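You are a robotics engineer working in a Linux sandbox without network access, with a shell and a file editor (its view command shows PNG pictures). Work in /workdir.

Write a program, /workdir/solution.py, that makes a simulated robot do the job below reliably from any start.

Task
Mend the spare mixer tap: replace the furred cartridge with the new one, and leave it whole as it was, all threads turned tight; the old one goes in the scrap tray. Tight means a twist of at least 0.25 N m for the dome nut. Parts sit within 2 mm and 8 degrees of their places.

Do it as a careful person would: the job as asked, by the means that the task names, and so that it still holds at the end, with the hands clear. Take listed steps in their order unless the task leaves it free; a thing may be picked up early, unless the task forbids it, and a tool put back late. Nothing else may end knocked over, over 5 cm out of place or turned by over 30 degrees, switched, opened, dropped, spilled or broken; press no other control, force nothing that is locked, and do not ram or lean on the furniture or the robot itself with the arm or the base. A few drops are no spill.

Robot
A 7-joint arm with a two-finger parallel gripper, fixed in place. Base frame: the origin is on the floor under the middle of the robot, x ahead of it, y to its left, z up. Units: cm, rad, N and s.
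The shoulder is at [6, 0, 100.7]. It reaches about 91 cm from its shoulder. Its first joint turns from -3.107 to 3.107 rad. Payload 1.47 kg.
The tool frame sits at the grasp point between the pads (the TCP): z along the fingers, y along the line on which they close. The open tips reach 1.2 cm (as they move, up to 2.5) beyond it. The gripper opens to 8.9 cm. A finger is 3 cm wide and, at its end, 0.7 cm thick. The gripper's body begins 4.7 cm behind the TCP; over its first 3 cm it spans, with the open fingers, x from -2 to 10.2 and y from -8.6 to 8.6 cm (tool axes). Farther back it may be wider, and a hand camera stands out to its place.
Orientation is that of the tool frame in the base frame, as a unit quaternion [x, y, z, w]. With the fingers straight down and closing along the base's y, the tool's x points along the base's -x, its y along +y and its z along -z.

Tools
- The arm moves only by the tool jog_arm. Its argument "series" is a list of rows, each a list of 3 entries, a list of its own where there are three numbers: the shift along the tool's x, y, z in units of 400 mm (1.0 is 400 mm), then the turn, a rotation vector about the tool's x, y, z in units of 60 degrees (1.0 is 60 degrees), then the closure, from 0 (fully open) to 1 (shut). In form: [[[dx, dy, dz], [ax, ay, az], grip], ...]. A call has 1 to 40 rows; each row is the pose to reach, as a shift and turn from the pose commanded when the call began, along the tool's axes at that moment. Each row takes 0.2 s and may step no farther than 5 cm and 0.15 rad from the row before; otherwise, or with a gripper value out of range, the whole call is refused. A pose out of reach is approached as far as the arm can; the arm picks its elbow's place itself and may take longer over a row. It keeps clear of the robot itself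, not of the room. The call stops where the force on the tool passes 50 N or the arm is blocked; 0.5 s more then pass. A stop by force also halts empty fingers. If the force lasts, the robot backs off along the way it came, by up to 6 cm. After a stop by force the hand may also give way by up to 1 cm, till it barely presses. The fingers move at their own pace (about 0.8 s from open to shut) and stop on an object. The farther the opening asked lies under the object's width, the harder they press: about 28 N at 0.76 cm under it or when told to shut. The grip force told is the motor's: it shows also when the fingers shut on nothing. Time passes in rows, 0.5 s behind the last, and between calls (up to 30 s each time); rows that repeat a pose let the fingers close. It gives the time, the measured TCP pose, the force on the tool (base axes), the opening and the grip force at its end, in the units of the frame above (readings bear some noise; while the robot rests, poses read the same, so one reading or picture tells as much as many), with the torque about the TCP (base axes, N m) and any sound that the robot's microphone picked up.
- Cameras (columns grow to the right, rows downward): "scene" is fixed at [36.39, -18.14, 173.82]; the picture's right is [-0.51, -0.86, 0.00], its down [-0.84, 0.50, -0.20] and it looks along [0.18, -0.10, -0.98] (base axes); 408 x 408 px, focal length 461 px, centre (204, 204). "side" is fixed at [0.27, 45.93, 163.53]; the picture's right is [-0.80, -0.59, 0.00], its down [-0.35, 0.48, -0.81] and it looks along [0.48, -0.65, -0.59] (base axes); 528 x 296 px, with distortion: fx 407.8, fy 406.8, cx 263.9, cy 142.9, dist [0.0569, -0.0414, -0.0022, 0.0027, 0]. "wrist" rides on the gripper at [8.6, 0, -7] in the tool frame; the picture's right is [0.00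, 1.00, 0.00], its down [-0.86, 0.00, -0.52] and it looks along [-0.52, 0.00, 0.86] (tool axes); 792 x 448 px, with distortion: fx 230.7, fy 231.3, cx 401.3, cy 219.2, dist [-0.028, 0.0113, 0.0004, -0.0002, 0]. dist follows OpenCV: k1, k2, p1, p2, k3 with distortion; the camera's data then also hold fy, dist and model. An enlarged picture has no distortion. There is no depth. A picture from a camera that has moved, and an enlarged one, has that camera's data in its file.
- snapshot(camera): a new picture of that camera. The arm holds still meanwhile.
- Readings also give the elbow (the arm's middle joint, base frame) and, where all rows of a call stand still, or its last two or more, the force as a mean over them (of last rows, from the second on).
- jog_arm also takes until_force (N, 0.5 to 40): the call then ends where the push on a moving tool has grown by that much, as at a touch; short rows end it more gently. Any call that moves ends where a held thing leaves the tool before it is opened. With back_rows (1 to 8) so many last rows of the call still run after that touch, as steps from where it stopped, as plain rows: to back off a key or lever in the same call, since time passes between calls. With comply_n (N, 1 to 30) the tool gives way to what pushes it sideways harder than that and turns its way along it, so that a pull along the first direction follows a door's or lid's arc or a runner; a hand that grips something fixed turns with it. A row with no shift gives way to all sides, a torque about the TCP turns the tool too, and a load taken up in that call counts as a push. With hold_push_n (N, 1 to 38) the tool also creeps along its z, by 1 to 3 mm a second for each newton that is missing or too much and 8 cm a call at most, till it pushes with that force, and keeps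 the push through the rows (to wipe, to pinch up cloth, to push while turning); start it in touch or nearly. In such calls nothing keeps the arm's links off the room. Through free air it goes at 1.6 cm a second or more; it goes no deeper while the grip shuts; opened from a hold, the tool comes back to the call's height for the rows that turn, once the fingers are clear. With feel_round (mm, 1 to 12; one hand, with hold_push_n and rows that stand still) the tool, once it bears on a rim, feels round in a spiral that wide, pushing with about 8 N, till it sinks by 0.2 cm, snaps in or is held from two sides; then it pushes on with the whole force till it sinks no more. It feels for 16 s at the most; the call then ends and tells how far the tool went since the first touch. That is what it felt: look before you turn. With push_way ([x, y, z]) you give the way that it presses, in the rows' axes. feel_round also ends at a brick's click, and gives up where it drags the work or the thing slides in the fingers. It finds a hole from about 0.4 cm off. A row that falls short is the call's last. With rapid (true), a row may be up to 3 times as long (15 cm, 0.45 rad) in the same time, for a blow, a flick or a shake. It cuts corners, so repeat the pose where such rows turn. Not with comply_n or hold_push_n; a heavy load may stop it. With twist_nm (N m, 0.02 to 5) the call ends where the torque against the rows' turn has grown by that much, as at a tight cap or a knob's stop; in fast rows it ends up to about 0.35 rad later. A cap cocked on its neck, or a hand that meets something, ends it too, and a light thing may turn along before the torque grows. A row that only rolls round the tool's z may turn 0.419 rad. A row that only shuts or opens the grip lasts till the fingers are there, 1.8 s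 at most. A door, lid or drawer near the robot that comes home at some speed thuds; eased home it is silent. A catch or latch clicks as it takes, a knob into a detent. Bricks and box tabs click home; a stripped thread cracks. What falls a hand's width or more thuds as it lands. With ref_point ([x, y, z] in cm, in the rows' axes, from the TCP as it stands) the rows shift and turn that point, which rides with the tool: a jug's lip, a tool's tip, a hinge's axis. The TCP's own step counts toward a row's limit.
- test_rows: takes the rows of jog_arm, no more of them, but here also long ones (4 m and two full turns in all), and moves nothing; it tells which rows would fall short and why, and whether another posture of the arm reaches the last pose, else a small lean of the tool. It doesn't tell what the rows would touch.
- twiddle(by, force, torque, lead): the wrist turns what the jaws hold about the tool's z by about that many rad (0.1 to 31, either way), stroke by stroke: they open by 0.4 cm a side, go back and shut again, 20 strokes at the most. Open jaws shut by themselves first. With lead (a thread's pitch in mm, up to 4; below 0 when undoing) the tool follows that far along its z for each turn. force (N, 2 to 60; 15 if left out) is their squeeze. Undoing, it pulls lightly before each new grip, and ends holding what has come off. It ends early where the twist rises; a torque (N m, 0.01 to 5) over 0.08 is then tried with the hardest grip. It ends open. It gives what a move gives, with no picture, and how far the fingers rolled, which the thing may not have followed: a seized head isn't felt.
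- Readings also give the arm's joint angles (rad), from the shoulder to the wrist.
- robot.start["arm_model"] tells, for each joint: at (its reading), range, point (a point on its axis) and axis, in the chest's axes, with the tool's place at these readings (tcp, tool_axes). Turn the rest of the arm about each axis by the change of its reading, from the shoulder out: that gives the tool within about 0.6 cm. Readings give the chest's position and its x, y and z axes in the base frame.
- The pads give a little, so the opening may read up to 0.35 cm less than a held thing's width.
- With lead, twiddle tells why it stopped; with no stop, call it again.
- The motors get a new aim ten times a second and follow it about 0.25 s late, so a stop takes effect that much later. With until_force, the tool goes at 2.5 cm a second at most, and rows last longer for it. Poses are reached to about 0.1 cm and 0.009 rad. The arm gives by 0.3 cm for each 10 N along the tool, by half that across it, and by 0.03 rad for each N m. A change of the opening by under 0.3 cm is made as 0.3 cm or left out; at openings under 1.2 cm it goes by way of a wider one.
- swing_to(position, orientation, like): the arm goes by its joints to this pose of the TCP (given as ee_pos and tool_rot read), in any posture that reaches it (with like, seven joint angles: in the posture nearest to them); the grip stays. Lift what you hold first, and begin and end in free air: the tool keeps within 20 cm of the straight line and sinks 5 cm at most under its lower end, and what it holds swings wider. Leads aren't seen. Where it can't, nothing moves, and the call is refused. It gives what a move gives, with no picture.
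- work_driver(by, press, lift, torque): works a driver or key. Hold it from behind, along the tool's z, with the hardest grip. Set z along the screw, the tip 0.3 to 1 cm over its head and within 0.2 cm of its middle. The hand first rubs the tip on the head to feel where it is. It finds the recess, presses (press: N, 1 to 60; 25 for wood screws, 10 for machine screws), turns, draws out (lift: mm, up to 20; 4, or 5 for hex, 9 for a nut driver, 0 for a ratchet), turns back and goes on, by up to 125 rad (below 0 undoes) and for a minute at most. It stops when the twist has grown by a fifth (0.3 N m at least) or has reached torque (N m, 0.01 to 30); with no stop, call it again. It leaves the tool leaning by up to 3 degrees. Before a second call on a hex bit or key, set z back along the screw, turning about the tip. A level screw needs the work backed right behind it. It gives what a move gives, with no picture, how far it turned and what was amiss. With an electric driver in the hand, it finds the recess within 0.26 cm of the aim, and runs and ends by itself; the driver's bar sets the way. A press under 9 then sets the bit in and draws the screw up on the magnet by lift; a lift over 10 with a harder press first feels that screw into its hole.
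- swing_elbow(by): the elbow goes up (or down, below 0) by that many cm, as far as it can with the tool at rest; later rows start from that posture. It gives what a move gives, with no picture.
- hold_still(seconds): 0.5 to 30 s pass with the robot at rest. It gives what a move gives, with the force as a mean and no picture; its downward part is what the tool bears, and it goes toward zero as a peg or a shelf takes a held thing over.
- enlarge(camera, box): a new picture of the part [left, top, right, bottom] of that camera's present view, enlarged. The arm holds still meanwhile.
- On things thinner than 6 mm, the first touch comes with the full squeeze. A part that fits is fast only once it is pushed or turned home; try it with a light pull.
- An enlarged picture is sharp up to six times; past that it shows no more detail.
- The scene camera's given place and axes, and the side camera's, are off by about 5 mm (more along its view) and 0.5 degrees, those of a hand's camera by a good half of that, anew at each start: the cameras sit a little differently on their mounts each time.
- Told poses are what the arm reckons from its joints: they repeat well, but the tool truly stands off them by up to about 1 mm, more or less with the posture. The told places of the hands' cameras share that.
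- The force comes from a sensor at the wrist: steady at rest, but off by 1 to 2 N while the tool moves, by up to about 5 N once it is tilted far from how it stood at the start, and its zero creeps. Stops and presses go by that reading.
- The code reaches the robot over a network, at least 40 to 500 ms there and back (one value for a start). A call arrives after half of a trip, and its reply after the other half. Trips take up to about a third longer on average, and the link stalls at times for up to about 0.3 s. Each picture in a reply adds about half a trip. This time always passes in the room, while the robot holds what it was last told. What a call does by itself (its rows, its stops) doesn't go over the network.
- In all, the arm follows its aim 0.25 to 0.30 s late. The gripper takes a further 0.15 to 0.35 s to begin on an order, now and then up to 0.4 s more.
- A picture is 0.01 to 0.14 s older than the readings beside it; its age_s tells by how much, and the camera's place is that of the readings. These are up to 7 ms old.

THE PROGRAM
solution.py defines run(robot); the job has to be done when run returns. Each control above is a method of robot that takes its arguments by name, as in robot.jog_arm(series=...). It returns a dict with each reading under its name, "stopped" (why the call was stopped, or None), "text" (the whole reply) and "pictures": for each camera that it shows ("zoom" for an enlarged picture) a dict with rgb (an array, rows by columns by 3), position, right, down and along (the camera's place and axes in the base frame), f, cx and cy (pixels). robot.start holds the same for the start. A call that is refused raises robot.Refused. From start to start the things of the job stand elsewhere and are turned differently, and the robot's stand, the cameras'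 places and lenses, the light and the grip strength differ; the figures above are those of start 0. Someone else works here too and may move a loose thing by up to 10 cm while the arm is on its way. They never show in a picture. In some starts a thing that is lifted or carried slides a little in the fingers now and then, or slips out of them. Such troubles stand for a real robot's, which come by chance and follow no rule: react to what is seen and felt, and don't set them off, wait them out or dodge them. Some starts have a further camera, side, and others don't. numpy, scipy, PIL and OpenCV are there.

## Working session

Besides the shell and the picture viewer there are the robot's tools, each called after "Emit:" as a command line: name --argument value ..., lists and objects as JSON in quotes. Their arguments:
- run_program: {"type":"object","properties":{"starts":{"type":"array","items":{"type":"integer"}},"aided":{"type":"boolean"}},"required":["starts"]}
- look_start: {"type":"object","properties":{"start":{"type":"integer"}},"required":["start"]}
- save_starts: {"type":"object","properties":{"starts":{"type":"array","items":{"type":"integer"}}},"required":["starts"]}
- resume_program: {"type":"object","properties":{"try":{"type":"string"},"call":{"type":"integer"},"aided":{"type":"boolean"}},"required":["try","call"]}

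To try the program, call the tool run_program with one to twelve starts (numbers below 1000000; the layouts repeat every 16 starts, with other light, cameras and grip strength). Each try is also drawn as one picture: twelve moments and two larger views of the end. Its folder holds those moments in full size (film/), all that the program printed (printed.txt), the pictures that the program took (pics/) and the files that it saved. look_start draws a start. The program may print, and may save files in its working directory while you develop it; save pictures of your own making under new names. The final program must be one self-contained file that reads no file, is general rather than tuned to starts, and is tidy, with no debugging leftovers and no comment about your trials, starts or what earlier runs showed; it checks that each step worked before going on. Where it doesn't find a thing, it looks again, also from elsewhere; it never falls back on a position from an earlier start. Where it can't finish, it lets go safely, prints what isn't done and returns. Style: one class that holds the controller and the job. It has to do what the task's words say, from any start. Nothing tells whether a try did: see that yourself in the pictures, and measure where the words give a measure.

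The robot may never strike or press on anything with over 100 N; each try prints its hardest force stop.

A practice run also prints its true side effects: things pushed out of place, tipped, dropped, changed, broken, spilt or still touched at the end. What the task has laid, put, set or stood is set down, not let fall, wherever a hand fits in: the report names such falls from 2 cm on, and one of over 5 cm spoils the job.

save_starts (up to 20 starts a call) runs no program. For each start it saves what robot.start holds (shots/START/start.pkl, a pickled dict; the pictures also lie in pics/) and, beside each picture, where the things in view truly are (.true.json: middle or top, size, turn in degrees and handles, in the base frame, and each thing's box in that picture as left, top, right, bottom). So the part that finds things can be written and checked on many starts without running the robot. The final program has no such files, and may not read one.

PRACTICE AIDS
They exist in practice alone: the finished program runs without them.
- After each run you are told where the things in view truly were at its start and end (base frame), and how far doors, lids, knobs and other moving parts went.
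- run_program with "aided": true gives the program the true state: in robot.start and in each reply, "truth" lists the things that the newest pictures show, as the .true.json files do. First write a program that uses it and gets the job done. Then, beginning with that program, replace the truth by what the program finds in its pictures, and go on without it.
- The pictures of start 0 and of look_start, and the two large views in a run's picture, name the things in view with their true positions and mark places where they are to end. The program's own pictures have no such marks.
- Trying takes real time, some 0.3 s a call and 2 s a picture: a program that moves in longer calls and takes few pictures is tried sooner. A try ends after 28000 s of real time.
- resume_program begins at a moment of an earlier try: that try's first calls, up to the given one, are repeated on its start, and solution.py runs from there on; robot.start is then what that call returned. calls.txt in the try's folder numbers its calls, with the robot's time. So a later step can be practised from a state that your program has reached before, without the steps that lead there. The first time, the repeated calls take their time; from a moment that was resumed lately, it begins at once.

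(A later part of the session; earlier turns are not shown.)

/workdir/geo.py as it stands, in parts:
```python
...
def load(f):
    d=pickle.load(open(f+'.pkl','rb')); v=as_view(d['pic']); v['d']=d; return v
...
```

```bash
cd /workdir && cut -c1-210 runs/007_start0/printed.txt | sed -n 191,240p; python3 - <<'E'
import pickle
L=pickle.load(open('runs/007_start0/log.pkl','rb'))
for n in (4,5,17,251): print(n, L[n][0], L[n][2]['text'][:1500], '\n')
E
```

```text
. 187 settle<fit_nut t308.0 p[68.62, -23.4, 87.41] h-49.4 tl0 F[-0.1, 0.0, 0.6] Tz-0.01 w7.05 f0.0 q7 -2.52  
. 188 grip<close_on<fit_nut t309.9 p[68.54, -23.53, 87.44] h-49.2 tl0 F[-1.38, -1.06, 0.47] Tz0.02 w5.65 f27.5 q7 -2.53  
. 189 fit_nut t315.9 p[68.56, -23.47, 87.31] h8.0 tl0 F[-0.1, -2.0, 0.3] Tz-0.03 w5.65 f27.3 q7 2.42  
. 190 grip<release<fit_nut t317.4 p[68.6, -23.39, 87.22] h8.6 tl0 F[-0.58, -0.33, 1.25] Tz0.01 w7.08 f0.1 q7 2.41  
. 191 settle<fit_nut t321.6 p[68.46, -23.45, 87.36] h-48.8 tl0 F[-0.2, 0.0, 0.4] Tz0.0 w7.08 f0.0 q7 -2.54  
. 192 settle<fit_nut t322.5 p[68.46, -23.44, 87.28] h-49.4 tl0 F[0.0, 0.0, 0.4] Tz0.0 w7.08 f0.1 q7 -2.53  
. 193 settle<fit_nut t323.5 p[68.59, -23.38, 87.39] h-48.9 tl0 F[-0.3, 0.1, 0.5] Tz0.01 w7.08 f0.0 q7 -2.53  
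. 194 grip<close_on<fit_nut t325.6 p[68.51, -23.47, 87.4] h-49.0 tl0 F[-1.22, -1.01, 0.74] Tz-0.04 w5.72 f27.5 q7 -2.53  
. 195 fit_nut t331.5 p[68.53, -23.48, 87.26] h7.8 tl0 F[-2.8, -2.3, 2.9] Tz0.04 w5.72 f27.2 q7 2.43  
. 196 grip<release<fit_nut t333.7 p[68.53, -23.47, 87.26] h7.8 tl0 F[-0.16, -0.35, 0.49] Tz0.0 w7.05 f0.0 q7 2.43  
. 197 settle<fit_nut t337.9 p[68.51, -23.5, 87.17] h-49.3 tl0 F[-0.1, 0.3, 0.4] Tz-0.01 w7.05 f0.0 q7 -2.52  
. 198 settle<fit_nut t338.9 p[68.5, -23.35, 87.2] h-49.4 tl0 F[-0.1, 0.3, 0.6] Tz0.0 w7.05 f0.0 q7 -2.51  
. 199 settle<fit_nut t339.8 p[68.59, -23.41, 87.2] h-48.9 tl0 F[0.1, 0.2, 0.5] Tz0.0 w7.05 f0.0 q7 -2.52  
. 200 grip<close_on<fit_nut t341.7 p[68.51, -23.48, 87.23] h-49.0 tl0 F[-1.09, -0.92, 0.89] Tz0.04 w5.6 f28.0 q7 -2.52  
. 201 fit_nut t345.6 p[68.49, -23.49, 87.17] h139.3 tl0 F[-0.4, -1.7, 0.4] Tz-0.54 w5.6 f27.8 q7 0.28 stopped in row 17: the torque grew by the amount asked; the commanded  
. 202 fit_nut t346.5 p[68.49, -23.49, 87.17] h139.5 tl0 F[0.0, -1.3, 0.4] Tz-0.1 w5.6 f27.8 q7 0.27  
. 203 fit_nut t347.5 p[68.48, -23.47, 87.17] h138.9 tl0 F[-1.3, -0.5, 0.3] Tz0.48 w5.6 f27.4 q7 0.29  
. 204 grip<release<fit_nut t349.1 p[68.47, -23.47, 87.17] h137.8 tl0 F[-0.35, 0.0, 0.42] Tz0.0 w7.08 f0.0 q7 0.30  
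. 205 fit_nut t350.4 p[68.48, -23.49, 93.17] h137.8 tl0 F[-0.2, 0.1, 0.3] Tz0.0 w7.08 f0.1 q7 0.31  
* 206 measure nut 0.5 <[68.53, -23.44, 84.41] yaw 92.7 tilt 0.2> ERR [0.03, 0.06, 0.06] yaw 43.7 truetilt 0
* 206 choose lever [2.3 3.11]
. 207 travel<take<fit_lever t351.5 p[68.44, -23.44, 95.36] h137.8 tl0 F[0.3, 0.4, -0.2] Tz-0.01 w7.08 f0.1 q7 0.32  
. 208 travel<take<fit_lever t353.5 p[54.61, -25.49, 95.45] h90.2 tl0 F[0.1, 0.1, 0.3] Tz-0.01 w7.08 f0.0 q7 1.00  
. 209 grip<take<fit_lever t354.8 p[54.67, -25.43, 95.43] h90.2 tl0 F[-0.01, -0.11, 0.36] Tz0.0 w6.15 f0.1 q7 1.00  
. 210 take<fit_lever t357.0 p[54.65, -25.52, 80.79] h90.2 tl0 F[-0.11, 0.07, 0.26] Tz-0.01 w6.15 f0.1 q7 0.93  
* 211 measure lever 0.59 <[54.59, -25.2, 74.01] yaw -90.4 tilt 0.0> ERR [-0.04, 0.1, 0.01] yaw -0.4 truetilt 0
. 212 settle<take<fit_lever t358.4 p[54.62, -25.36, 80.8] h90.6 tl0 F[0.1, 0.2, 0.4] Tz-0.01 w6.15 f0.1 q7 0.93  
. 213 settle<take<fit_lever t359.4 p[54.55, -25.22, 80.89] h89.7 tl0 F[-0.1, -0.2, 0.3] Tz-0.02 w6.15 f0.0 q7 0.94  
. 214 settle<take<fit_lever t360.3 p[54.64, -25.27, 80.79] h89.6 tl0 F[0.1, 0.0, 0.6] Tz-0.01 w6.15 f0.1 q7 0.94  
. 215 take<fit_lever t362.9 p[54.57, -25.12, 76.71] h89.6 tl0 F[0.0, 0.2, 0.5] Tz0.0 w6.15 f0.1 q7 0.93  
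. 216 settle<take<fit_lever t363.8 p[54.59, -25.14, 76.75] h89.6 tl0 F[0.04, 0.17, 0.47] Tz0.0 w6.15 f0.0 q7 0.93  
. 217 settle<take<fit_lever t364.8 p[54.56, -25.23, 76.63] h89.6 tl0 F[0.1, 0.1, 0.6] Tz-0.01 w6.15 f0.0 q7 0.93  
. 218 settle<take<fit_lever t365.7 p[54.6, -25.16, 76.62] h89.6 tl0 F[-0.1, 0.1, 0.4] Tz0.0 w6.15 f0.1 q7 0.92  
. 219 grip<close_on<take t367.8 p[54.6, -25.16, 76.61] h89.6 tl0 F[-0.02, 0.12, 0.43] Tz0.01 w4.35 f27.6 q7 0.92  
. 220 travel<offer<fit_lever t369.8 p[54.59, -25.23, 93.82] h89.6 tl0 F[0.1, 0.4, -0.9] Tz-0.01 w4.35 f27.4 q7 1.01  
. 221 travel<offer<fit_lever t371.9 p[68.61, -23.37, 93.78] h89.0 tl0 F[0.0, 0.3, -0.8] Tz-0.01 w4.35 f28.3 q7 1.13  
. 222 settle<offer<fit_lever t372.9 p[68.59, -23.38, 93.65] h89.0 tl0 F[0.1, 0.3, -0.3] Tz0.0 w4.35 f27.4 q7 1.13  
. 223 settle<offer<fit_lever t373.8 p[68.46, -23.39, 93.63] h89.7 tl0 F[0.0, 0.3, -0.6] Tz-0.01 w4.35 f28.0 q7 1.11  
. 224 settle<offer<fit_lever t374.8 p[68.62, -23.39, 93.59] h89.1 tl0 F[-0.1, 0.4, -0.7] Tz-0.01 w4.35 f28.0 q7 1.13  
* 225 hold lever [0.59 0.59] <[68.63, -23.42, 90.98] yaw -91.3 tilt 0.5> <[-0.0, 0.04, -0.01] yaw -0.4 tilt 0.2> ERR [-0.04, 0.07, 0.07] yaw -0.3 truetilt 0
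. 226 settle<offer<fit_lever t376.6 p[68.43, -23.39, 93.13] h89.7 tl0 F[-0.1, -0.1, -0.6] Tz0.0 w4.35 f27.7 q7 1.11  
. 227 settle<offer<fit_lever t377.5 p[68.43, -23.39, 93.1] h89.6 tl1 F[-0.2, 0.4, -0.6] Tz0.01 w4.35 f27.1 q7 1.11  
. 228 settle<offer<fit_lever t378.5 p[68.59, -23.37, 93.16] h90.2 tl0 F[0.1, 0.0, -0.6] Tz0.0 w4.35 f28.1 q7 1.11  
. 229 slide_home<fit_lever t381.3 p[68.49, -23.4, 90.85] h89.7 tl0 F[-1.5, 0.9, 3.3] Tz0.0 w4.35 f28.0 q7 1.11  
* 229 slide 0.12 [-1.6, 0.9, 3.9]
. 230 slide_home<fit_lever t382.4 p[68.49, -23.4, 90.85] h89.7 tl0 F[-2.37, 1.15, 5.45] Tz0.01 w4.35 f27.9 q7 1.11  
* 230 bear 0.12 [-2.47, 1.15, 6.05]
. 231 slide_home<fit_lever t383.2 p[68.45, -23.38, 90.85] h89.7 tl0 F[0.5, 0.1, 3.2] Tz0.01 w4.35 f27.8 q7 1.11  
* 231 slide 0.12 [0.4, 0.1, 3.8]
. 232 grip<release<fit_lever t384.8 p[68.42, -23.38, 90.63] h89.7 tl0 F[-0.06, 0.26, 1.59] Tz0.0 w6.2 f0.0 q7 1.11  
4 swing_elbow time_s: 4.0
ee_pos: [60.23, -20.58, 110.12]
tool_rot: [-0.21, 0.978, 0.0, 0.0]
ft_force: [0.1, -0.3, -0.1]
ft_torque: [0.04, 0.0, -0.01]
grip_width: 8.88
finger_force: 0.1
joint angles: [-0.422, 0.414, 0.087, 1.112, -0.035, 1.618, 2.375]
elbow: [21.31, -6.4, 125.39]
out of reach, approached as far as the arm can: row 1
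chest position: [0.02, -0.0, 100.69]
chest axes: [[1.0, 0.0, 0.0], [0.0, 1.0, 0.0], [0.0, 0.0, 1.0]] 

5 jog_arm time_s: 5.5
ee_pos: [67.81, -22.97, 104.38]
tool_rot: [-0.214, 0.977, 0.0, 0.001]
ft_force: [0.2, -0.1, 0.0]
ft_torque: [0.01, 0.04, 0.01]
grip_width: 8.88
finger_force: 0.0
joint angles: [-0.367, 0.934, 0.051, 0.414, -0.042, 1.794, 2.365]
elbow: [31.01, -9.28, 113.9]
out of reach, approached as far as the arm can: row 5 (row 5: the arm is stretched; short by 1.0 cm and 0.0 rad)
joints allow a turn about the tool's z of: [0.698, -5.411]
chest position: [0.02, -0.0, 100.69]
chest axes: [[1.0, 0.0, 0.0], [0.0, 1.0, 0.0], [0.0, 0.0, 1.0]] 

17 jog_arm time_s: 15.2
ee_pos: [67.82, -22.92, 104.29]
tool_rot: [0.539, 0.842, 0.001, 0.0]
ft_force: [0.0, 0.3, 0.3]
mean force: [-0.04, 0.2, 0.24]
ft_torque: [-0.05, -0.01, 0.0]
grip_width: 0.0
finger_force: 23.1
joint angles: [-0.452, 0.925, 0.386, 0.456, -0.311, 1.787, -2.283]
elbow: [30.59, -9.69, 114.39]
joints allow a turn about the tool's z of: [5.411, -0.698]
chest position: [0.02, -0.0, 100.69]
chest axes: [[1.0, 0.0, 0.0], [0.0, 1.0, 0.0], [0.0, 0.0, 1.0]] 

251 jog_arm time_s: 406.8
ee_pos: [68.57, -23.42, 93.21]
tool_rot: [-0.706, 0.708, -0.002, 0.001]
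ft_force: [-7.2, 3.0, 19.3]
ft_torque: [0.21, 0.16, 0.03]
grip_width: 0.0
finger_force: 22.3
joint angles: [-0.183, 0.784, -0.314, 1.04, 0.225, 1.346, 1.115]
elbow: [29.5, -6.02, 117.89]
joints allow a turn about the tool's z of: [2.094, -4.538]
chest position: [-0.06, 0.01, 100.72]
chest axes: [[1.0, 0.0, 0.0006], [0.0, 1.0, -0.0002], [-0.0006, 0.0002, 1.0]]
heard: snap 
```

Emit:
run_program --starts '[1,2,3,4,5,6]' --aided true

```text
start 1: the program ran to its end; ended at 173 s after 99 calls; force stops 0; side effects: none; picture: runs/008_start1/film.png
truly, at the start (base frame, cm): new cartridge middle [66.4, -23.4, 77.4], turned -30.0 degrees; dome nut middle [58.5, -28.5, 86.1], turned -90.0 degrees; tap lever middle [58.5, -32.2, 89.9], turned -90.0 degrees; mixer scrap top [48.5, -50.5, 74.4], turned -90.0 degrees
truly, at the end (base frame, cm): new cartridge middle [66.4, -23.4, 77.4], turned -30.0 degrees; dome nut middle [56.6, -16.6, 75.8], turned -15.0 degrees; tap lever middle [44.5, -32.2, 75.8], turned -90.0 degrees; furred cartridge middle [58.3, -28.5, 86.4], turned -90.0 degrees; mixer scrap top [48.5, -50.5, 74.4], turned -90.0 degrees; scrap tray middle [48.5, -50.5, 75.2], turned -90.0 degrees; leaflet middle [86.3, -38.7, 87.3], turned -99.0 degrees
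06, -0.04] yaw -0.0 tilt 0.3> ERR [-0.12, -0.02, 0.0] yaw 176.4 truetilt 0
. 89 travel<park<remove_nut t154.4 p[58.41, -28.58, 93.9] h-57.4 tl0 F[0.1, 0.3, -1.4] Tz-0.01 w5.67 f26.6 q7 -3.03  
. 90 travel<park<remove_nut t155.5 p[58.42, -28.57, 93.89] h-57.4 tl0 F[0.17, 0.16, -1.37] Tz-0.01 w5.67 f26.8 q7 -3.03  
* 91 notice [new cartridge] <[48.52, -50.22, 74.02] yaw 90.0 tilt 0.0> <[65.77, -23.11, 74.02] yaw -0.0 tilt 0.0>
* 91 park <[-12.0, -2.0, 0.0] yaw -108.4 tilt 0.0>
. 92 travel<set_down<park t158.1 p[56.53, -16.57, 93.86] h-108.0 tl0 F[0.4, 0.2, -1.3] Tz0.0 w5.67 f26.7 q7 -2.05  
. 93 set_down<park<remove_nut t160.2 p[56.54, -16.54, 79.29] h-108.6 tl0 F[0.0, 0.3, -1.5] Tz0.0 w5.67 f26.9 q7 -2.16  
* 94 hold nut [0.53 0.53] <[56.48, -16.54, 76.58] yaw 161.2 tilt 0.2> <[0.0, 0.01, -0.01] yaw -0.0 tilt 0.2> ERR [-0.02, -0.05, 0.03] yaw 176.2 truetilt 0
. 95 set_down<park<remove_nut t164.8 p[56.62, -16.54, 76.71] h-108.6 tl0 F[0.0, 0.2, 0.1] Tz0.01 w5.67 f26.5 q7 -2.19 stopped in row 13: the force on the tool changed by as much as was ask 
* 95 set_down True -0.02
. 96 grip<release<set_down t166.5 p[56.62, -16.54, 76.7] h-108.6 tl0 F[0.13, 0.16, -0.05] Tz0.0 w7.39 f0.1 q7 -2.19  
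. 97 set_down<park<remove_nut t167.9 p[56.54, -16.47, 81.72] h-108.6 tl0 F[0.1, 0.2, -0.3] Tz0.0 w7.39 f0.1 q7 -2.14  
. 98 travel<look_for<scrap_cartridge t169.8 p[56.55, -16.5, 95.57] h-108.4 tl0 F[0.3, 0.2, -0.5] Tz-0.01 w7.39 f0.1 q7 -2.02  
. 99 travel<look_for<scrap_cartridge t172.7 p[50.85, -40.94, 95.5] h-130.6 tl0 F[0.0, 0.4, -0.1] Tz0.0 w7.39 f0.0 q7 -2.16  {'out of reach, approached as far as the arm can': 'row 11 (row 11: joint 1 at its end (1 is at the shoulder); short by 2.1 cm and 0.035 rad)'}
Traceback (most recent call last):
  File "solution.py", line 1096, in run
    Dev(spy).run()
    ~~~~~~~~~~~~^^
  File "solution.py", line 1035, in run
    self.scrap_cartridge()
    ~~~~~~~~~~~~~~~~~~~~^^
  File "solution.py", line 960, in scrap_cartridge
    self.look_for("tray", self.tray)
    ~~~~~~~~~~~~~^^^^^^^^^^^^^^^^^^^
  File "solution.py", line 742, in look_for
    self.travel(self.hand_at(point, roll))
    ~~~~~~~~~~~^^^^^^^^^^^^^^^^^^^^^^^^^^^
  File "solution.py", line 563, in travel
    self.go(raised(target, max(height - target[2, 3], 0)), rest=1)
    ~~~~~~~^^^^^^^^^^^^^^^^^^^^^^^^^^^^^^^^^^^^^^^^^^^^^^^^^^^^^^^
  File "solution.py", line 546, in go
    raise RuntimeError("the arm fell short of a pose")
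RuntimeError: the arm fell short of a pose

cpu 12

start 2: the program ran to its end; ended at 413 s after 255 calls; force stops 0; side effects: none; picture: runs/008_start2/film.png
truly, at the start (base frame, cm): new cartridge middle [55.0, 34.4, 77.4], turned -158.0 degrees; dome nut middle [43.8, 38.9, 86.1], turned -45.0 degrees; tap lever middle [46.5, 36.3, 89.9], turned -45.0 degrees; mixer scrap top [52.3, 16.3, 74.4], turned -45.0 degrees
truly, at the end (base frame, cm): new cartridge middle [43.7, 38.8, 86.4], turned -47.0 degrees; dome nut middle [43.8, 38.9, 86.1], turned 88.0 degrees; tap lever middle [46.4, 36.2, 90.0], turned -46.0 degrees; furred cartridge middle [52.1, 16.1, 77.8], turned -71.0 degrees; mixer scrap top [52.3, 16.3, 74.4], turned -45.0 degrees; leaflet middle [69.2, 51.9, 87.3], turned -29.0 degrees; scrap tray middle [52.3, 16.3, 75.2], turned -45.0 degrees
 w0.0 f20.3 q7 1.65  
. 235 touch_lever<fit_lever t390.2 p[43.89, 38.82, 93.37] h134.7 tl0 F[-0.1, 0.1, 0.6] Tz-0.01 w0.0 f20.3 q7 1.65 stopped in row 15: the force on the tool changed by as much as was ask 
* 235 touch 0.14
. 236 fit_lever t391.2 p[43.89, 38.82, 93.37] h134.7 tl0 F[-0.3, -0.2, 2.3] Tz0.0 w0.0 f22.3 q7 1.65  
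. 237 fit_lever t392.2 p[43.89, 38.82, 93.36] h134.7 tl0 F[-0.8, -0.9, 4.3] Tz0.0 w0.0 f21.6 q7 1.65  
. 238 fit_lever t393.2 p[43.89, 38.82, 93.36] h134.6 tl0 F[-1.4, -1.5, 6.0] Tz-0.01 w0.0 f22.3 q7 1.65  
. 239 fit_lever t394.2 p[43.89, 38.82, 93.36] h134.6 tl0 F[-2.6, -2.7, 9.0] Tz-0.01 w0.0 f21.8 q7 1.65  
. 240 fit_lever t395.2 p[43.89, 38.82, 93.35] h134.6 tl0 F[-3.2, -3.5, 10.6] Tz-0.02 w0.0 f21.6 q7 1.65  
. 241 fit_lever t396.2 p[43.89, 38.82, 93.35] h134.6 tl0 F[-3.7, -4.1, 12.1] Tz-0.02 w0.0 f21.1 q7 1.65  
. 242 fit_lever t397.2 p[43.89, 38.82, 93.35] h134.6 tl0 F[-4.4, -4.5, 13.7] Tz-0.02 w0.0 f22.3 q7 1.65  
. 243 fit_lever t398.2 p[43.89, 38.82, 93.35] h134.6 tl0 F[-5.0, -5.2, 15.2] Tz-0.02 w0.0 f22.4 q7 1.65  
. 244 fit_lever t399.2 p[43.89, 38.82, 93.34] h134.6 tl0 F[-6.2, -6.4, 18.4] Tz-0.03 w0.0 f22.1 q7 1.65  
. 245 fit_lever t400.2 p[43.89, 38.82, 93.34] h134.6 tl0 F[-6.7, -7.0, 20.0] Tz-0.03 w0.0 f21.8 q7 1.65  
. 246 fit_lever t401.2 p[43.89, 38.82, 93.34] h134.6 tl0 F[-7.2, -7.6, 21.5] Tz-0.03 w0.0 f22.1 q7 1.65  
. 247 fit_lever t402.2 p[43.89, 38.82, 93.34] h134.6 tl0 F[-7.7, -8.3, 23.2] Tz-0.04 w0.0 f21.9 q7 1.65  
. 248 fit_lever t403.2 p[43.89, 38.82, 93.33] h134.6 tl1 F[-8.4, -8.7, 24.9] Tz-0.04 w0.0 f22.3 q7 1.65  
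. 249 fit_lever t404.2 p[43.89, 38.82, 93.33] h134.6 tl1 F[-9.0, -9.5, 26.3] Tz-0.04 w0.0 f22.0 q7 1.65  
. 250 settle<touch_lever<fit_lever t405.6 p[43.83, 38.91, 94.78] h134.6 tl0 F[-0.4, -0.2, 0.1] Tz-0.01 w0.0 f20.3 q7 1.65  
. 251 settle<touch_lever<fit_lever t406.6 p[43.88, 38.79, 94.89] h134.6 tl0 F[-0.5, 0.0, 0.1] Tz0.0 w0.0 f20.8 q7 1.64  
. 252 settle<touch_lever<fit_lever t407.6 p[43.88, 38.8, 94.78] h134.6 tl0 F[-0.4, 0.0, 0.1] Tz0.0 w0.0 f20.1 q7 1.64  
. 253 touch_lever<fit_lever t411.0 p[43.91, 38.85, 93.36] h134.6 tl0 F[-0.5, -0.1, 0.6] Tz0.0 w0.0 f22.8 q7 1.65 stopped in row 14: the force on the tool changed by as much as was ask 
* 253 touch 0.13 
. 254 travel<fit_lever t411.8 p[43.89, 38.8, 95.45] h134.6 tl0 F[-0.4, 0.1, -0.1] Tz0.0 w0.0 f20.2 q7 1.64  
. 255 travel<fit_lever t412.8 p[43.91, 38.82, 95.49] h134.6 tl0 F[-0.59, -0.02, 0.14] Tz-0.01 w0.0 f20.0 q7 1.64  
cpu 21

start 3: the program ran to its end; ended at 251 s after 132 calls; force stops 0; side effects: none; picture: runs/008_start3/film.png
truly, at the start (base frame, cm): new cartridge middle [62.6, -14.8, 77.4], turned -161.0 degrees; dome nut middle [63.5, -23.5, 86.1], turned -90.0 degrees; tap lever middle [63.5, -27.2, 89.9], turned -90.0 degrees; mixer scrap top [53.5, -45.5, 74.4], turned -90.0 degrees
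truly, at the end (base frame, cm): new cartridge middle [60.0, -5.9, 77.4], turned -163.0 degrees; dome nut middle [51.5, -15.6, 75.8], turned 27.0 degrees; tap lever middle [49.5, -27.3, 75.8], turned -90.0 degrees; furred cartridge middle [53.3, -45.4, 77.8], turned -135.0 degrees; mixer scrap top [53.5, -45.5, 74.4], turned -90.0 degrees; leaflet middle [88.4, -28.6, 87.3], turned -70.0 degrees; scrap tray middle [53.5, -45.5, 75.2], turned -90.0 degrees; candle tin middle [64.5, 24.5, 75.1], turned -90.0 degrees
r<study_cartridge t223.7 p[53.44, -45.57, 95.51] h45.3 tl1 F[-0.2, 0.0, 0.2] Tz0.0 w5.29 f0.1 q7 1.83  
. 118 travel<look_for<study_cartridge t227.3 p[62.25, -15.0, 95.42] h75.0 tl0 F[0.0, 0.2, 0.4] Tz0.0 w5.29 f0.1 q7 1.90  
* 119 notice [new cartridge] <[53.47, -45.65, 74.04] yaw 90.1 tilt 0.0> <[62.24, -15.76, 74.04] yaw -0.0 tilt 0.0>
. 120 grip<study_cartridge<fit_cartridge t229.5 p[62.24, -15.03, 95.42] h74.9 tl0 F[-0.07, 0.12, 0.38] Tz0.0 w5.56 f0.0 q7 1.91  
. 121 travel<study_cartridge<fit_cartridge t232.0 p[62.28, -15.7, 95.44] h29.2 tl0 F[-0.1, 0.2, 0.2] Tz-0.01 w5.56 f0.0 q7 2.63  
. 122 study_cartridge<fit_cartridge t233.8 p[62.26, -15.67, 88.42] h29.2 tl0 F[0.14, 0.27, -0.05] Tz0.0 w5.56 f0.0 q7 2.67  
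* 123 study 0.62 [0.21 0.03 0.02 0.0] <[62.62, -15.09, 74.02] yaw -160.9 tilt 0.0> ERR [-0.03, -0.15, 0.02] yaw 0.1 truetilt 0
. 124 study_cartridge<fit_cartridge t238.3 p[62.63, -15.02, 88.42] h119.9 tl0 F[-0.04, 0.21, 0.26] Tz-0.01 w5.56 f0.1 q7 1.23  
* 125 study 0.63 [0.21 0.11 0.01 -0.0] <[62.64, -15.07, 73.98] yaw -160.8 tilt 0.0> ERR [-0.01, -0.13, -0.02] yaw 0.2 truetilt 0
. 126 study_cartridge<fit_cartridge t241.6 p[62.65, -14.99, 88.38] h-149.9 tl0 F[-0.07, 0.26, 0.23] Tz-0.01 w5.56 f0.0 q7 -0.24  
* 127 study 0.57 [0.33 0.03 0.01 0.01] <[62.64, -15.09, 73.99] yaw -161.6 tilt 0.0> ERR [-0.0, -0.15, -0.01] yaw -0.6 truetilt 0
* 127 choose new cartridge [1.29 1.0]
. 128 travel<take<fit_cartridge t244.5 p[62.64, -15.0, 95.45] h-150.0 tl0 F[0.2, 0.1, 0.1] Tz-0.01 w5.56 f0.0 q7 -0.28  
. 129 travel<take<fit_cartridge t246.7 p[62.67, -14.97, 95.4] h-56.3 tl0 F[0.1, 0.3, 0.3] Tz0.0 w5.56 f0.1 q7 -1.84  
. 130 grip<take<fit_cartridge t248.4 p[62.67, -14.98, 95.4] h-56.4 tl0 F[-0.02, 0.2, 0.17] Tz0.0 w5.29 f0.2 q7 -1.84  
. 131 take<fit_cartridge t250.6 p[62.61, -14.98, 84.37] h-56.4 tl0 F[0.07, 0.3, 0.09] Tz0.01 w5.29 f0.1 q7 -1.78  
* 132 measure new cartridge 0.03 <[61.62, -14.19, 73.99] yaw -157.3 tilt 0.0> ERR [1.56, -8.15, -0.01] yaw 5.7 truetilt 0
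Traceback (most recent call last):
  File "solution.py", line 1096, in run
    Dev(spy).run()
    ~~~~~~~~~~~~^^
  File "solution.py", line 1036, in run
    self.fit_cartridge()
    ~~~~~~~~~~~~~~~~~~^^
  File "solution.py", line 974, in fit_cartridge
    self.take(name, self.choose_hold(name))
    ~~~~~~~~~^^^^^^^^^^^^^^^^^^^^^^^^^^^^^^
  File "solution.py", line 837, in take
    raise RuntimeError(f"the {name} is not where it was")
RuntimeError: the new cartridge is not where it was

cpu 16

start 4: the program ran to its end; ended at 425 s after 251 calls; force stops 0; side effects: none; picture: runs/008_start4/film.png
truly, at the start (base frame, cm): new cartridge middle [56.8, -15.3, 77.4], turned -9.0 degrees; dome nut middle [68.5, -23.5, 86.1], turned -90.0 degrees; tap lever middle [68.5, -27.2, 89.9], turned -90.0 degrees; mixer scrap top [58.5, -45.5, 74.4], turned -90.0 degrees
truly, at the end (base frame, cm): new cartridge middle [68.3, -23.5, 86.4], turned -90.0 degrees; dome nut middle [68.5, -23.5, 86.1], turned 44.0 degrees; tap lever middle [68.5, -27.2, 90.0], turned -90.0 degrees; furred cartridge middle [58.3, -45.5, 77.8], turned -131.0 degrees; mixer scrap top [58.5, -45.5, 74.4], turned -90.0 degrees; leaflet middle [86.3, -23.3, 87.3], turned -97.0 degrees; scrap tray middle [58.5, -45.5, 75.2], turned -90.0 degrees
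2, -0.6, 0.0] Tz0.01 w0.0 f21.2 q7 1.57  
. 231 touch_lever<fit_lever t401.8 p[68.41, -23.48, 93.31] h89.0 tl0 F[0.0, -0.5, 0.5] Tz0.01 w0.0 f21.4 q7 1.58 stopped in row 16: the force on the tool changed by as much as was ask 
* 231 touch 0.14
. 232 fit_lever t402.8 p[68.41, -23.48, 93.31] h89.0 tl0 F[0.0, -0.6, 2.0] Tz0.01 w0.0 f21.5 q7 1.58  
. 233 fit_lever t403.9 p[68.41, -23.48, 93.3] h89.0 tl0 F[-0.1, -0.5, 3.6] Tz0.01 w0.0 f21.0 q7 1.58  
. 234 fit_lever t404.9 p[68.39, -23.47, 93.3] h89.0 tl1 F[-0.6, -0.4, 5.9] Tz0.01 w0.0 f21.4 q7 1.58  
. 235 fit_lever t405.9 p[68.41, -23.47, 93.3] h89.0 tl1 F[-0.8, -0.6, 7.3] Tz0.02 w0.0 f21.1 q7 1.58  
. 236 fit_lever t406.9 p[68.4, -23.47, 93.29] h89.0 tl1 F[0.5, -1.0, 8.5] Tz0.01 w0.0 f21.0 q7 1.58  
. 237 fit_lever t408.0 p[68.42, -23.47, 93.29] h89.0 tl1 F[-1.1, -0.4, 9.9] Tz0.01 w0.0 f20.8 q7 1.58  
. 238 fit_lever t409.0 p[68.42, -23.46, 93.29] h89.0 tl1 F[0.3, -1.0, 11.1] Tz0.01 w0.0 f21.3 q7 1.58  
. 239 fit_lever t410.1 p[68.41, -23.45, 93.29] h89.0 tl1 F[0.0, -0.9, 12.5] Tz0.01 w0.0 f22.2 q7 1.58  
. 240 fit_lever t411.1 p[68.42, -23.45, 93.28] h89.0 tl1 F[-0.3, -0.9, 14.9] Tz0.02 w0.0 f22.0 q7 1.58  
. 241 fit_lever t412.1 p[68.42, -23.46, 93.28] h89.0 tl1 F[0.1, -0.3, 16.2] Tz0.0 w0.0 f21.4 q7 1.58  
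. 242 fit_lever t413.2 p[68.42, -23.46, 93.28] h89.0 tl1 F[-1.2, -0.9, 17.7] Tz0.03 w0.0 f21.6 q7 1.58  
. 243 fit_lever t414.2 p[68.42, -23.46, 93.28] h89.0 tl1 F[-2.0, -0.9, 18.9] Tz0.02 w0.0 f22.0 q7 1.58  
. 244 fit_lever t415.2 p[68.42, -23.46, 93.27] h89.0 tl1 F[-2.5, -0.7, 20.4] Tz0.02 w0.0 f21.5 q7 1.59  
. 245 fit_lever t416.2 p[68.42, -23.46, 93.27] h89.0 tl1 F[-2.8, -0.6, 21.7] Tz0.02 w0.0 f21.8 q7 1.59  
. 246 settle<touch_lever<fit_lever t417.7 p[68.29, -23.41, 94.72] h89.5 tl0 F[0.1, -0.5, 0.0] Tz0.01 w0.0 f20.7 q7 1.56  
. 247 settle<touch_lever<fit_lever t418.7 p[68.47, -23.53, 94.81] h89.0 tl0 F[0.0, -0.7, -0.2] Tz0.01 w0.0 f20.8 q7 1.56  
. 248 settle<touch_lever<fit_lever t419.8 p[68.36, -23.39, 94.76] h89.0 tl0 F[0.1, -0.7, -0.1] Tz0.01 w0.0 f20.6 q7 1.57  
. 249 touch_lever<fit_lever t423.5 p[68.35, -23.47, 93.3] h89.0 tl0 F[0.1, -0.6, 0.8] Tz0.01 w0.0 f20.9 q7 1.58 stopped in row 16: the force on the tool changed by as much as was ask 
* 249 touch 0.13 
. 250 travel<fit_lever t424.4 p[68.38, -23.47, 95.39] h89.0 tl0 F[0.3, -1.1, -0.3] Tz0.01 w0.0 f21.5 q7 1.56  
. 251 travel<fit_lever t425.4 p[68.37, -23.49, 95.42] h89.0 tl0 F[0.13, -0.71, -0.02] Tz0.01 w0.0 f21.2 q7 1.56  
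cpu 21

start 5: the program ran to its end; ended at 63 s after 43 calls; force stops 0; side effects: mixer lever on the floor; picture: runs/008_start5/film.png
truly, at the start (base frame, cm): new cartridge middle [51.4, 2.2, 77.4], turned -108.0 degrees; dome nut middle [63.5, -13.5, 86.1], turned -90.0 degrees; tap lever middle [63.5, -17.2, 89.9], turned -90.0 degrees; mixer scrap top [53.5, -35.5, 74.4], turned -90.0 degrees
truly, at the end (base frame, cm): new cartridge middle [51.4, 2.2, 77.4], turned -108.0 degrees; dome nut middle [63.5, -13.5, 86.1], turned -90.0 degrees; tap lever middle [32.5, -0.5, 39.4], turned 57.0 degrees; furred cartridge middle [63.3, -13.5, 86.4], turned -90.0 degrees; mixer scrap top [53.5, -35.5, 74.4], turned -90.0 degrees; scrap tray middle [53.5, -35.5, 75.2], turned -90.0 degrees
 -0.04, 0.03] Tz-0.01 w6.14 f0.0 q7 0.83  
. 35 settle<take<remove_lever t47.8 p[63.59, -13.49, 94.96] h90.3 tl0 F[-0.2, 0.1, -0.1] Tz0.01 w6.14 f0.1 q7 0.83  
. 36 take<remove_lever t50.5 p[63.58, -13.43, 90.79] h90.3 tl0 F[-0.4, -0.1, 0.1] Tz0.01 w6.14 f0.1 q7 0.81  
. 37 settle<take<remove_lever t51.5 p[63.57, -13.43, 90.79] h90.3 tl0 F[-0.43, -0.04, 0.01] Tz0.0 w6.14 f0.2 q7 0.81  
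. 38 grip<close_on<take t53.8 p[63.54, -13.38, 90.78] h89.8 tl0 F[-1.35, 1.26, 0.43] Tz-0.02 w4.37 f27.6 q7 0.81  
. 39 remove_lever t58.6 p[63.57, -13.5, 93.77] h89.8 tl0 F[-0.2, -0.1, -1.0] Tz-0.01 w4.37 f27.9 q7 0.83  {'heard': 'pop'}
* 40 hold lever [0.57 0.57] <[63.62, -13.56, 91.03] yaw -89.9 tilt 0.2> <[-0.02, 0.01, -0.08] yaw -0.1 tilt 0.2> ERR [0.13, 0.03, -0.08] yaw 0.1 truetilt 0
. 41 travel<park<remove_lever t60.4 p[63.57, -13.49, 93.82] h89.8 tl0 F[0.0, 0.0, -1.0] Tz-0.01 w4.37 f27.5 q7 0.83  
* 42 notice [new cartridge] <[53.69, -35.12, 74.02] yaw 90.3 tilt 0.0> <[51.98, 0.9, 74.02] yaw -0.0 tilt 0.0>
* 42 park <[0.0, -14.0, 0.0] yaw -0.0 tilt 0.0>
. 43 travel<set_down<park t62.9 p[49.53, -13.39, 93.8] h89.8 tl0 F[-0.2, 0.0, -0.3] Tz0.0 w2.41 f1.8 q7 0.65 stopped in row 7: the held thing left the tool; the commanded pose is  {'heard': 'thud'}
Traceback (most recent call last):
  File "solution.py", line 1096, in run
    Dev(spy).run()
    ~~~~~~~~~~~~^^
  File "solution.py", line 1033, in run
    self.remove_lever()
    ~~~~~~~~~~~~~~~~~^^
  File "solution.py", line 936, in remove_lever
    self.park()
    ~~~~~~~~~^^
  File "solution.py", line 895, in park
    if self.set_down(place):
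       ~~~~~~~~~~~~~^^^^^^^
  File "solution.py", line 872, in set_down
    self.travel(place @ inverse(self.in_hand))
    ~~~~~~~~~~~^^^^^^^^^^^^^^^^^^^^^^^^^^^^^^^
  File "solution.py", line 563, in travel
    self.go(raised(target, max(height - target[2, 3], 0)), rest=1)
    ~~~~~~~^^^^^^^^^^^^^^^^^^^^^^^^^^^^^^^^^^^^^^^^^^^^^^^^^^^^^^^
  File "solution.py", line 541, in go
    if any(self.send(poses[i:i + 40], **options) for i in range(0, len(poses), 40)):
       ~~~^^^^^^^^^^^^^^^^^^^^^^^^^^^^^^^^^^^^^^^^^^^^^^^^^^^^^^^^^^^^^^^^^^^^^^^^^
  File "solution.py", line 541, in <genexpr>
    if any(self.send(poses[i:i + 40], **options) for i in range(0, len(poses), 40)):
           ~~~~~~~~~^^^^^^^^^^^^^^^^^^^^^^^^^^^^
  File "solution.py", line 521, in send
    raise RuntimeError(f"the {self.held} slipped from the fingers")
RuntimeError: the lever slipped from the fingers

cpu 8

start 6: the program ran to its end; ended at 455 s after 227 calls; force stops 0; side effects: none; picture: runs/008_start6/film.png
truly, at the start (base frame, cm): new cartridge middle [55.9, -6.9, 77.4], turned 17.0 degrees; dome nut middle [58.5, -18.5, 86.1], turned -90.0 degrees; tap lever middle [58.5, -22.2, 89.9], turned -90.0 degrees; mixer scrap top [48.5, -40.5, 74.4], turned -90.0 degrees; scrap tray middle [48.5, -40.5, 75.2], turned -90.0 degrees
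truly, at the end (base frame, cm): new cartridge middle [58.4, -18.5, 86.4], turned -90.0 degrees; dome nut middle [58.5, -18.5, 86.1], turned -139.0 degrees; tap lever middle [44.2, -20.9, 75.8], turned -99.0 degrees; furred cartridge middle [48.5, -40.5, 77.8], turned -134.0 degrees; mixer scrap top [48.5, -40.5, 74.4], turned -90.0 degrees; scrap tray middle [48.5, -40.5, 75.2], turned -90.0 degrees; leaflet middle [80.2, -33.4, 87.3], turned -82.0 degrees
43, -18.48, 95.55] h130.2 tl0 F[0.2, 0.0, 0.2] Tz0.0 w7.07 f0.0 q7 0.95  
. 217 travel<take<fit_lever t437.8 p[44.59, -18.71, 95.47] h90.8 tl0 F[0.0, -0.1, 0.3] Tz0.0 w7.07 f0.0 q7 1.48  
. 218 grip<take<fit_lever t439.4 p[44.62, -18.7, 95.48] h90.8 tl0 F[0.15, 0.09, 0.24] Tz0.0 w6.16 f0.0 q7 1.48  
. 219 take<fit_lever t441.9 p[44.77, -18.63, 80.8] h90.8 tl0 F[0.48, -0.35, -0.1] Tz0.0 w6.16 f0.1 q7 1.54  
* 220 measure lever 0.6 <[44.62, -18.54, 74.03] yaw -89.7 tilt 0.0> ERR [0.03, 0.16, 0.03] yaw 0.3 truetilt 0
. 221 settle<take<fit_lever t444.1 p[44.66, -18.53, 80.83] h90.3 tl0 F[0.2, 0.0, 0.1] Tz0.0 w6.16 f0.2 q7 1.55  
. 222 settle<take<fit_lever t445.4 p[44.65, -18.52, 80.81] h90.3 tl0 F[0.1, -0.3, 0.3] Tz0.01 w6.16 f0.1 q7 1.55  
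. 223 settle<take<fit_lever t446.6 p[44.56, -18.55, 80.91] h90.3 tl0 F[0.5, -0.2, 0.3] Tz-0.01 w6.16 f0.0 q7 1.55  
. 224 take<fit_lever t449.5 p[44.64, -18.56, 76.66] h90.3 tl0 F[0.2, 0.0, 0.3] Tz0.0 w6.16 f0.1 q7 1.66  
. 225 settle<take<fit_lever t450.8 p[44.62, -18.56, 76.67] h90.3 tl0 F[0.08, -0.08, 0.28] Tz0.0 w6.16 f0.0 q7 1.66  
. 226 grip<close_on<take t453.2 p[44.63, -18.56, 76.67] h90.3 tl0 F[0.11, -0.08, 0.34] Tz0.0 w4.35 f27.7 q7 1.66  
. 227 travel<offer<fit_lever t454.9 p[44.6, -18.55, 87.39] h90.3 tl0 F[0.2, -0.2, -0.2] Tz0.01 w2.97 f1.1 q7 1.43 stopped in row 5: the held thing left the tool; the commanded pose is  
Traceback (most recent call last):
  File "solution.py", line 1096, in run
    Dev(spy).run()
    ~~~~~~~~~~~~^^
  File "solution.py", line 1038, in run
    self.fit_lever()
    ~~~~~~~~~~~~~~^^
  File "solution.py", line 1013, in fit_lever
    tool = self.offer(seat, 2.9)
  File "solution.py", line 902, in offer
    self.travel(place @ inverse(self.in_hand))
    ~~~~~~~~~~~^^^^^^^^^^^^^^^^^^^^^^^^^^^^^^^
  File "solution.py", line 562, in travel
    self.go(raised(self.aim, height - self.aim[2, 3]))
    ~~~~~~~^^^^^^^^^^^^^^^^^^^^^^^^^^^^^^^^^^^^^^^^^^^
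  File "solution.py", line 541, in go
    if any(self.send(poses[i:i + 40], **options) for i in range(0, len(poses), 40)):
       ~~~^^^^^^^^^^^^^^^^^^^^^^^^^^^^^^^^^^^^^^^^^^^^^^^^^^^^^^^^^^^^^^^^^^^^^^^^^
  File "solution.py", line 541, in <genexpr>
    if any(self.send(poses[i:i + 40], **options) for i in range(0, len(poses), 40)):
           ~~~~~~~~~^^^^^^^^^^^^^^^^^^^^^^^^^^^^
  File "solution.py", line 521, in send
    raise RuntimeError(f"the {self.held} slipped from the fingers")
RuntimeError: the lever slipped from the fingers

cpu 21
```

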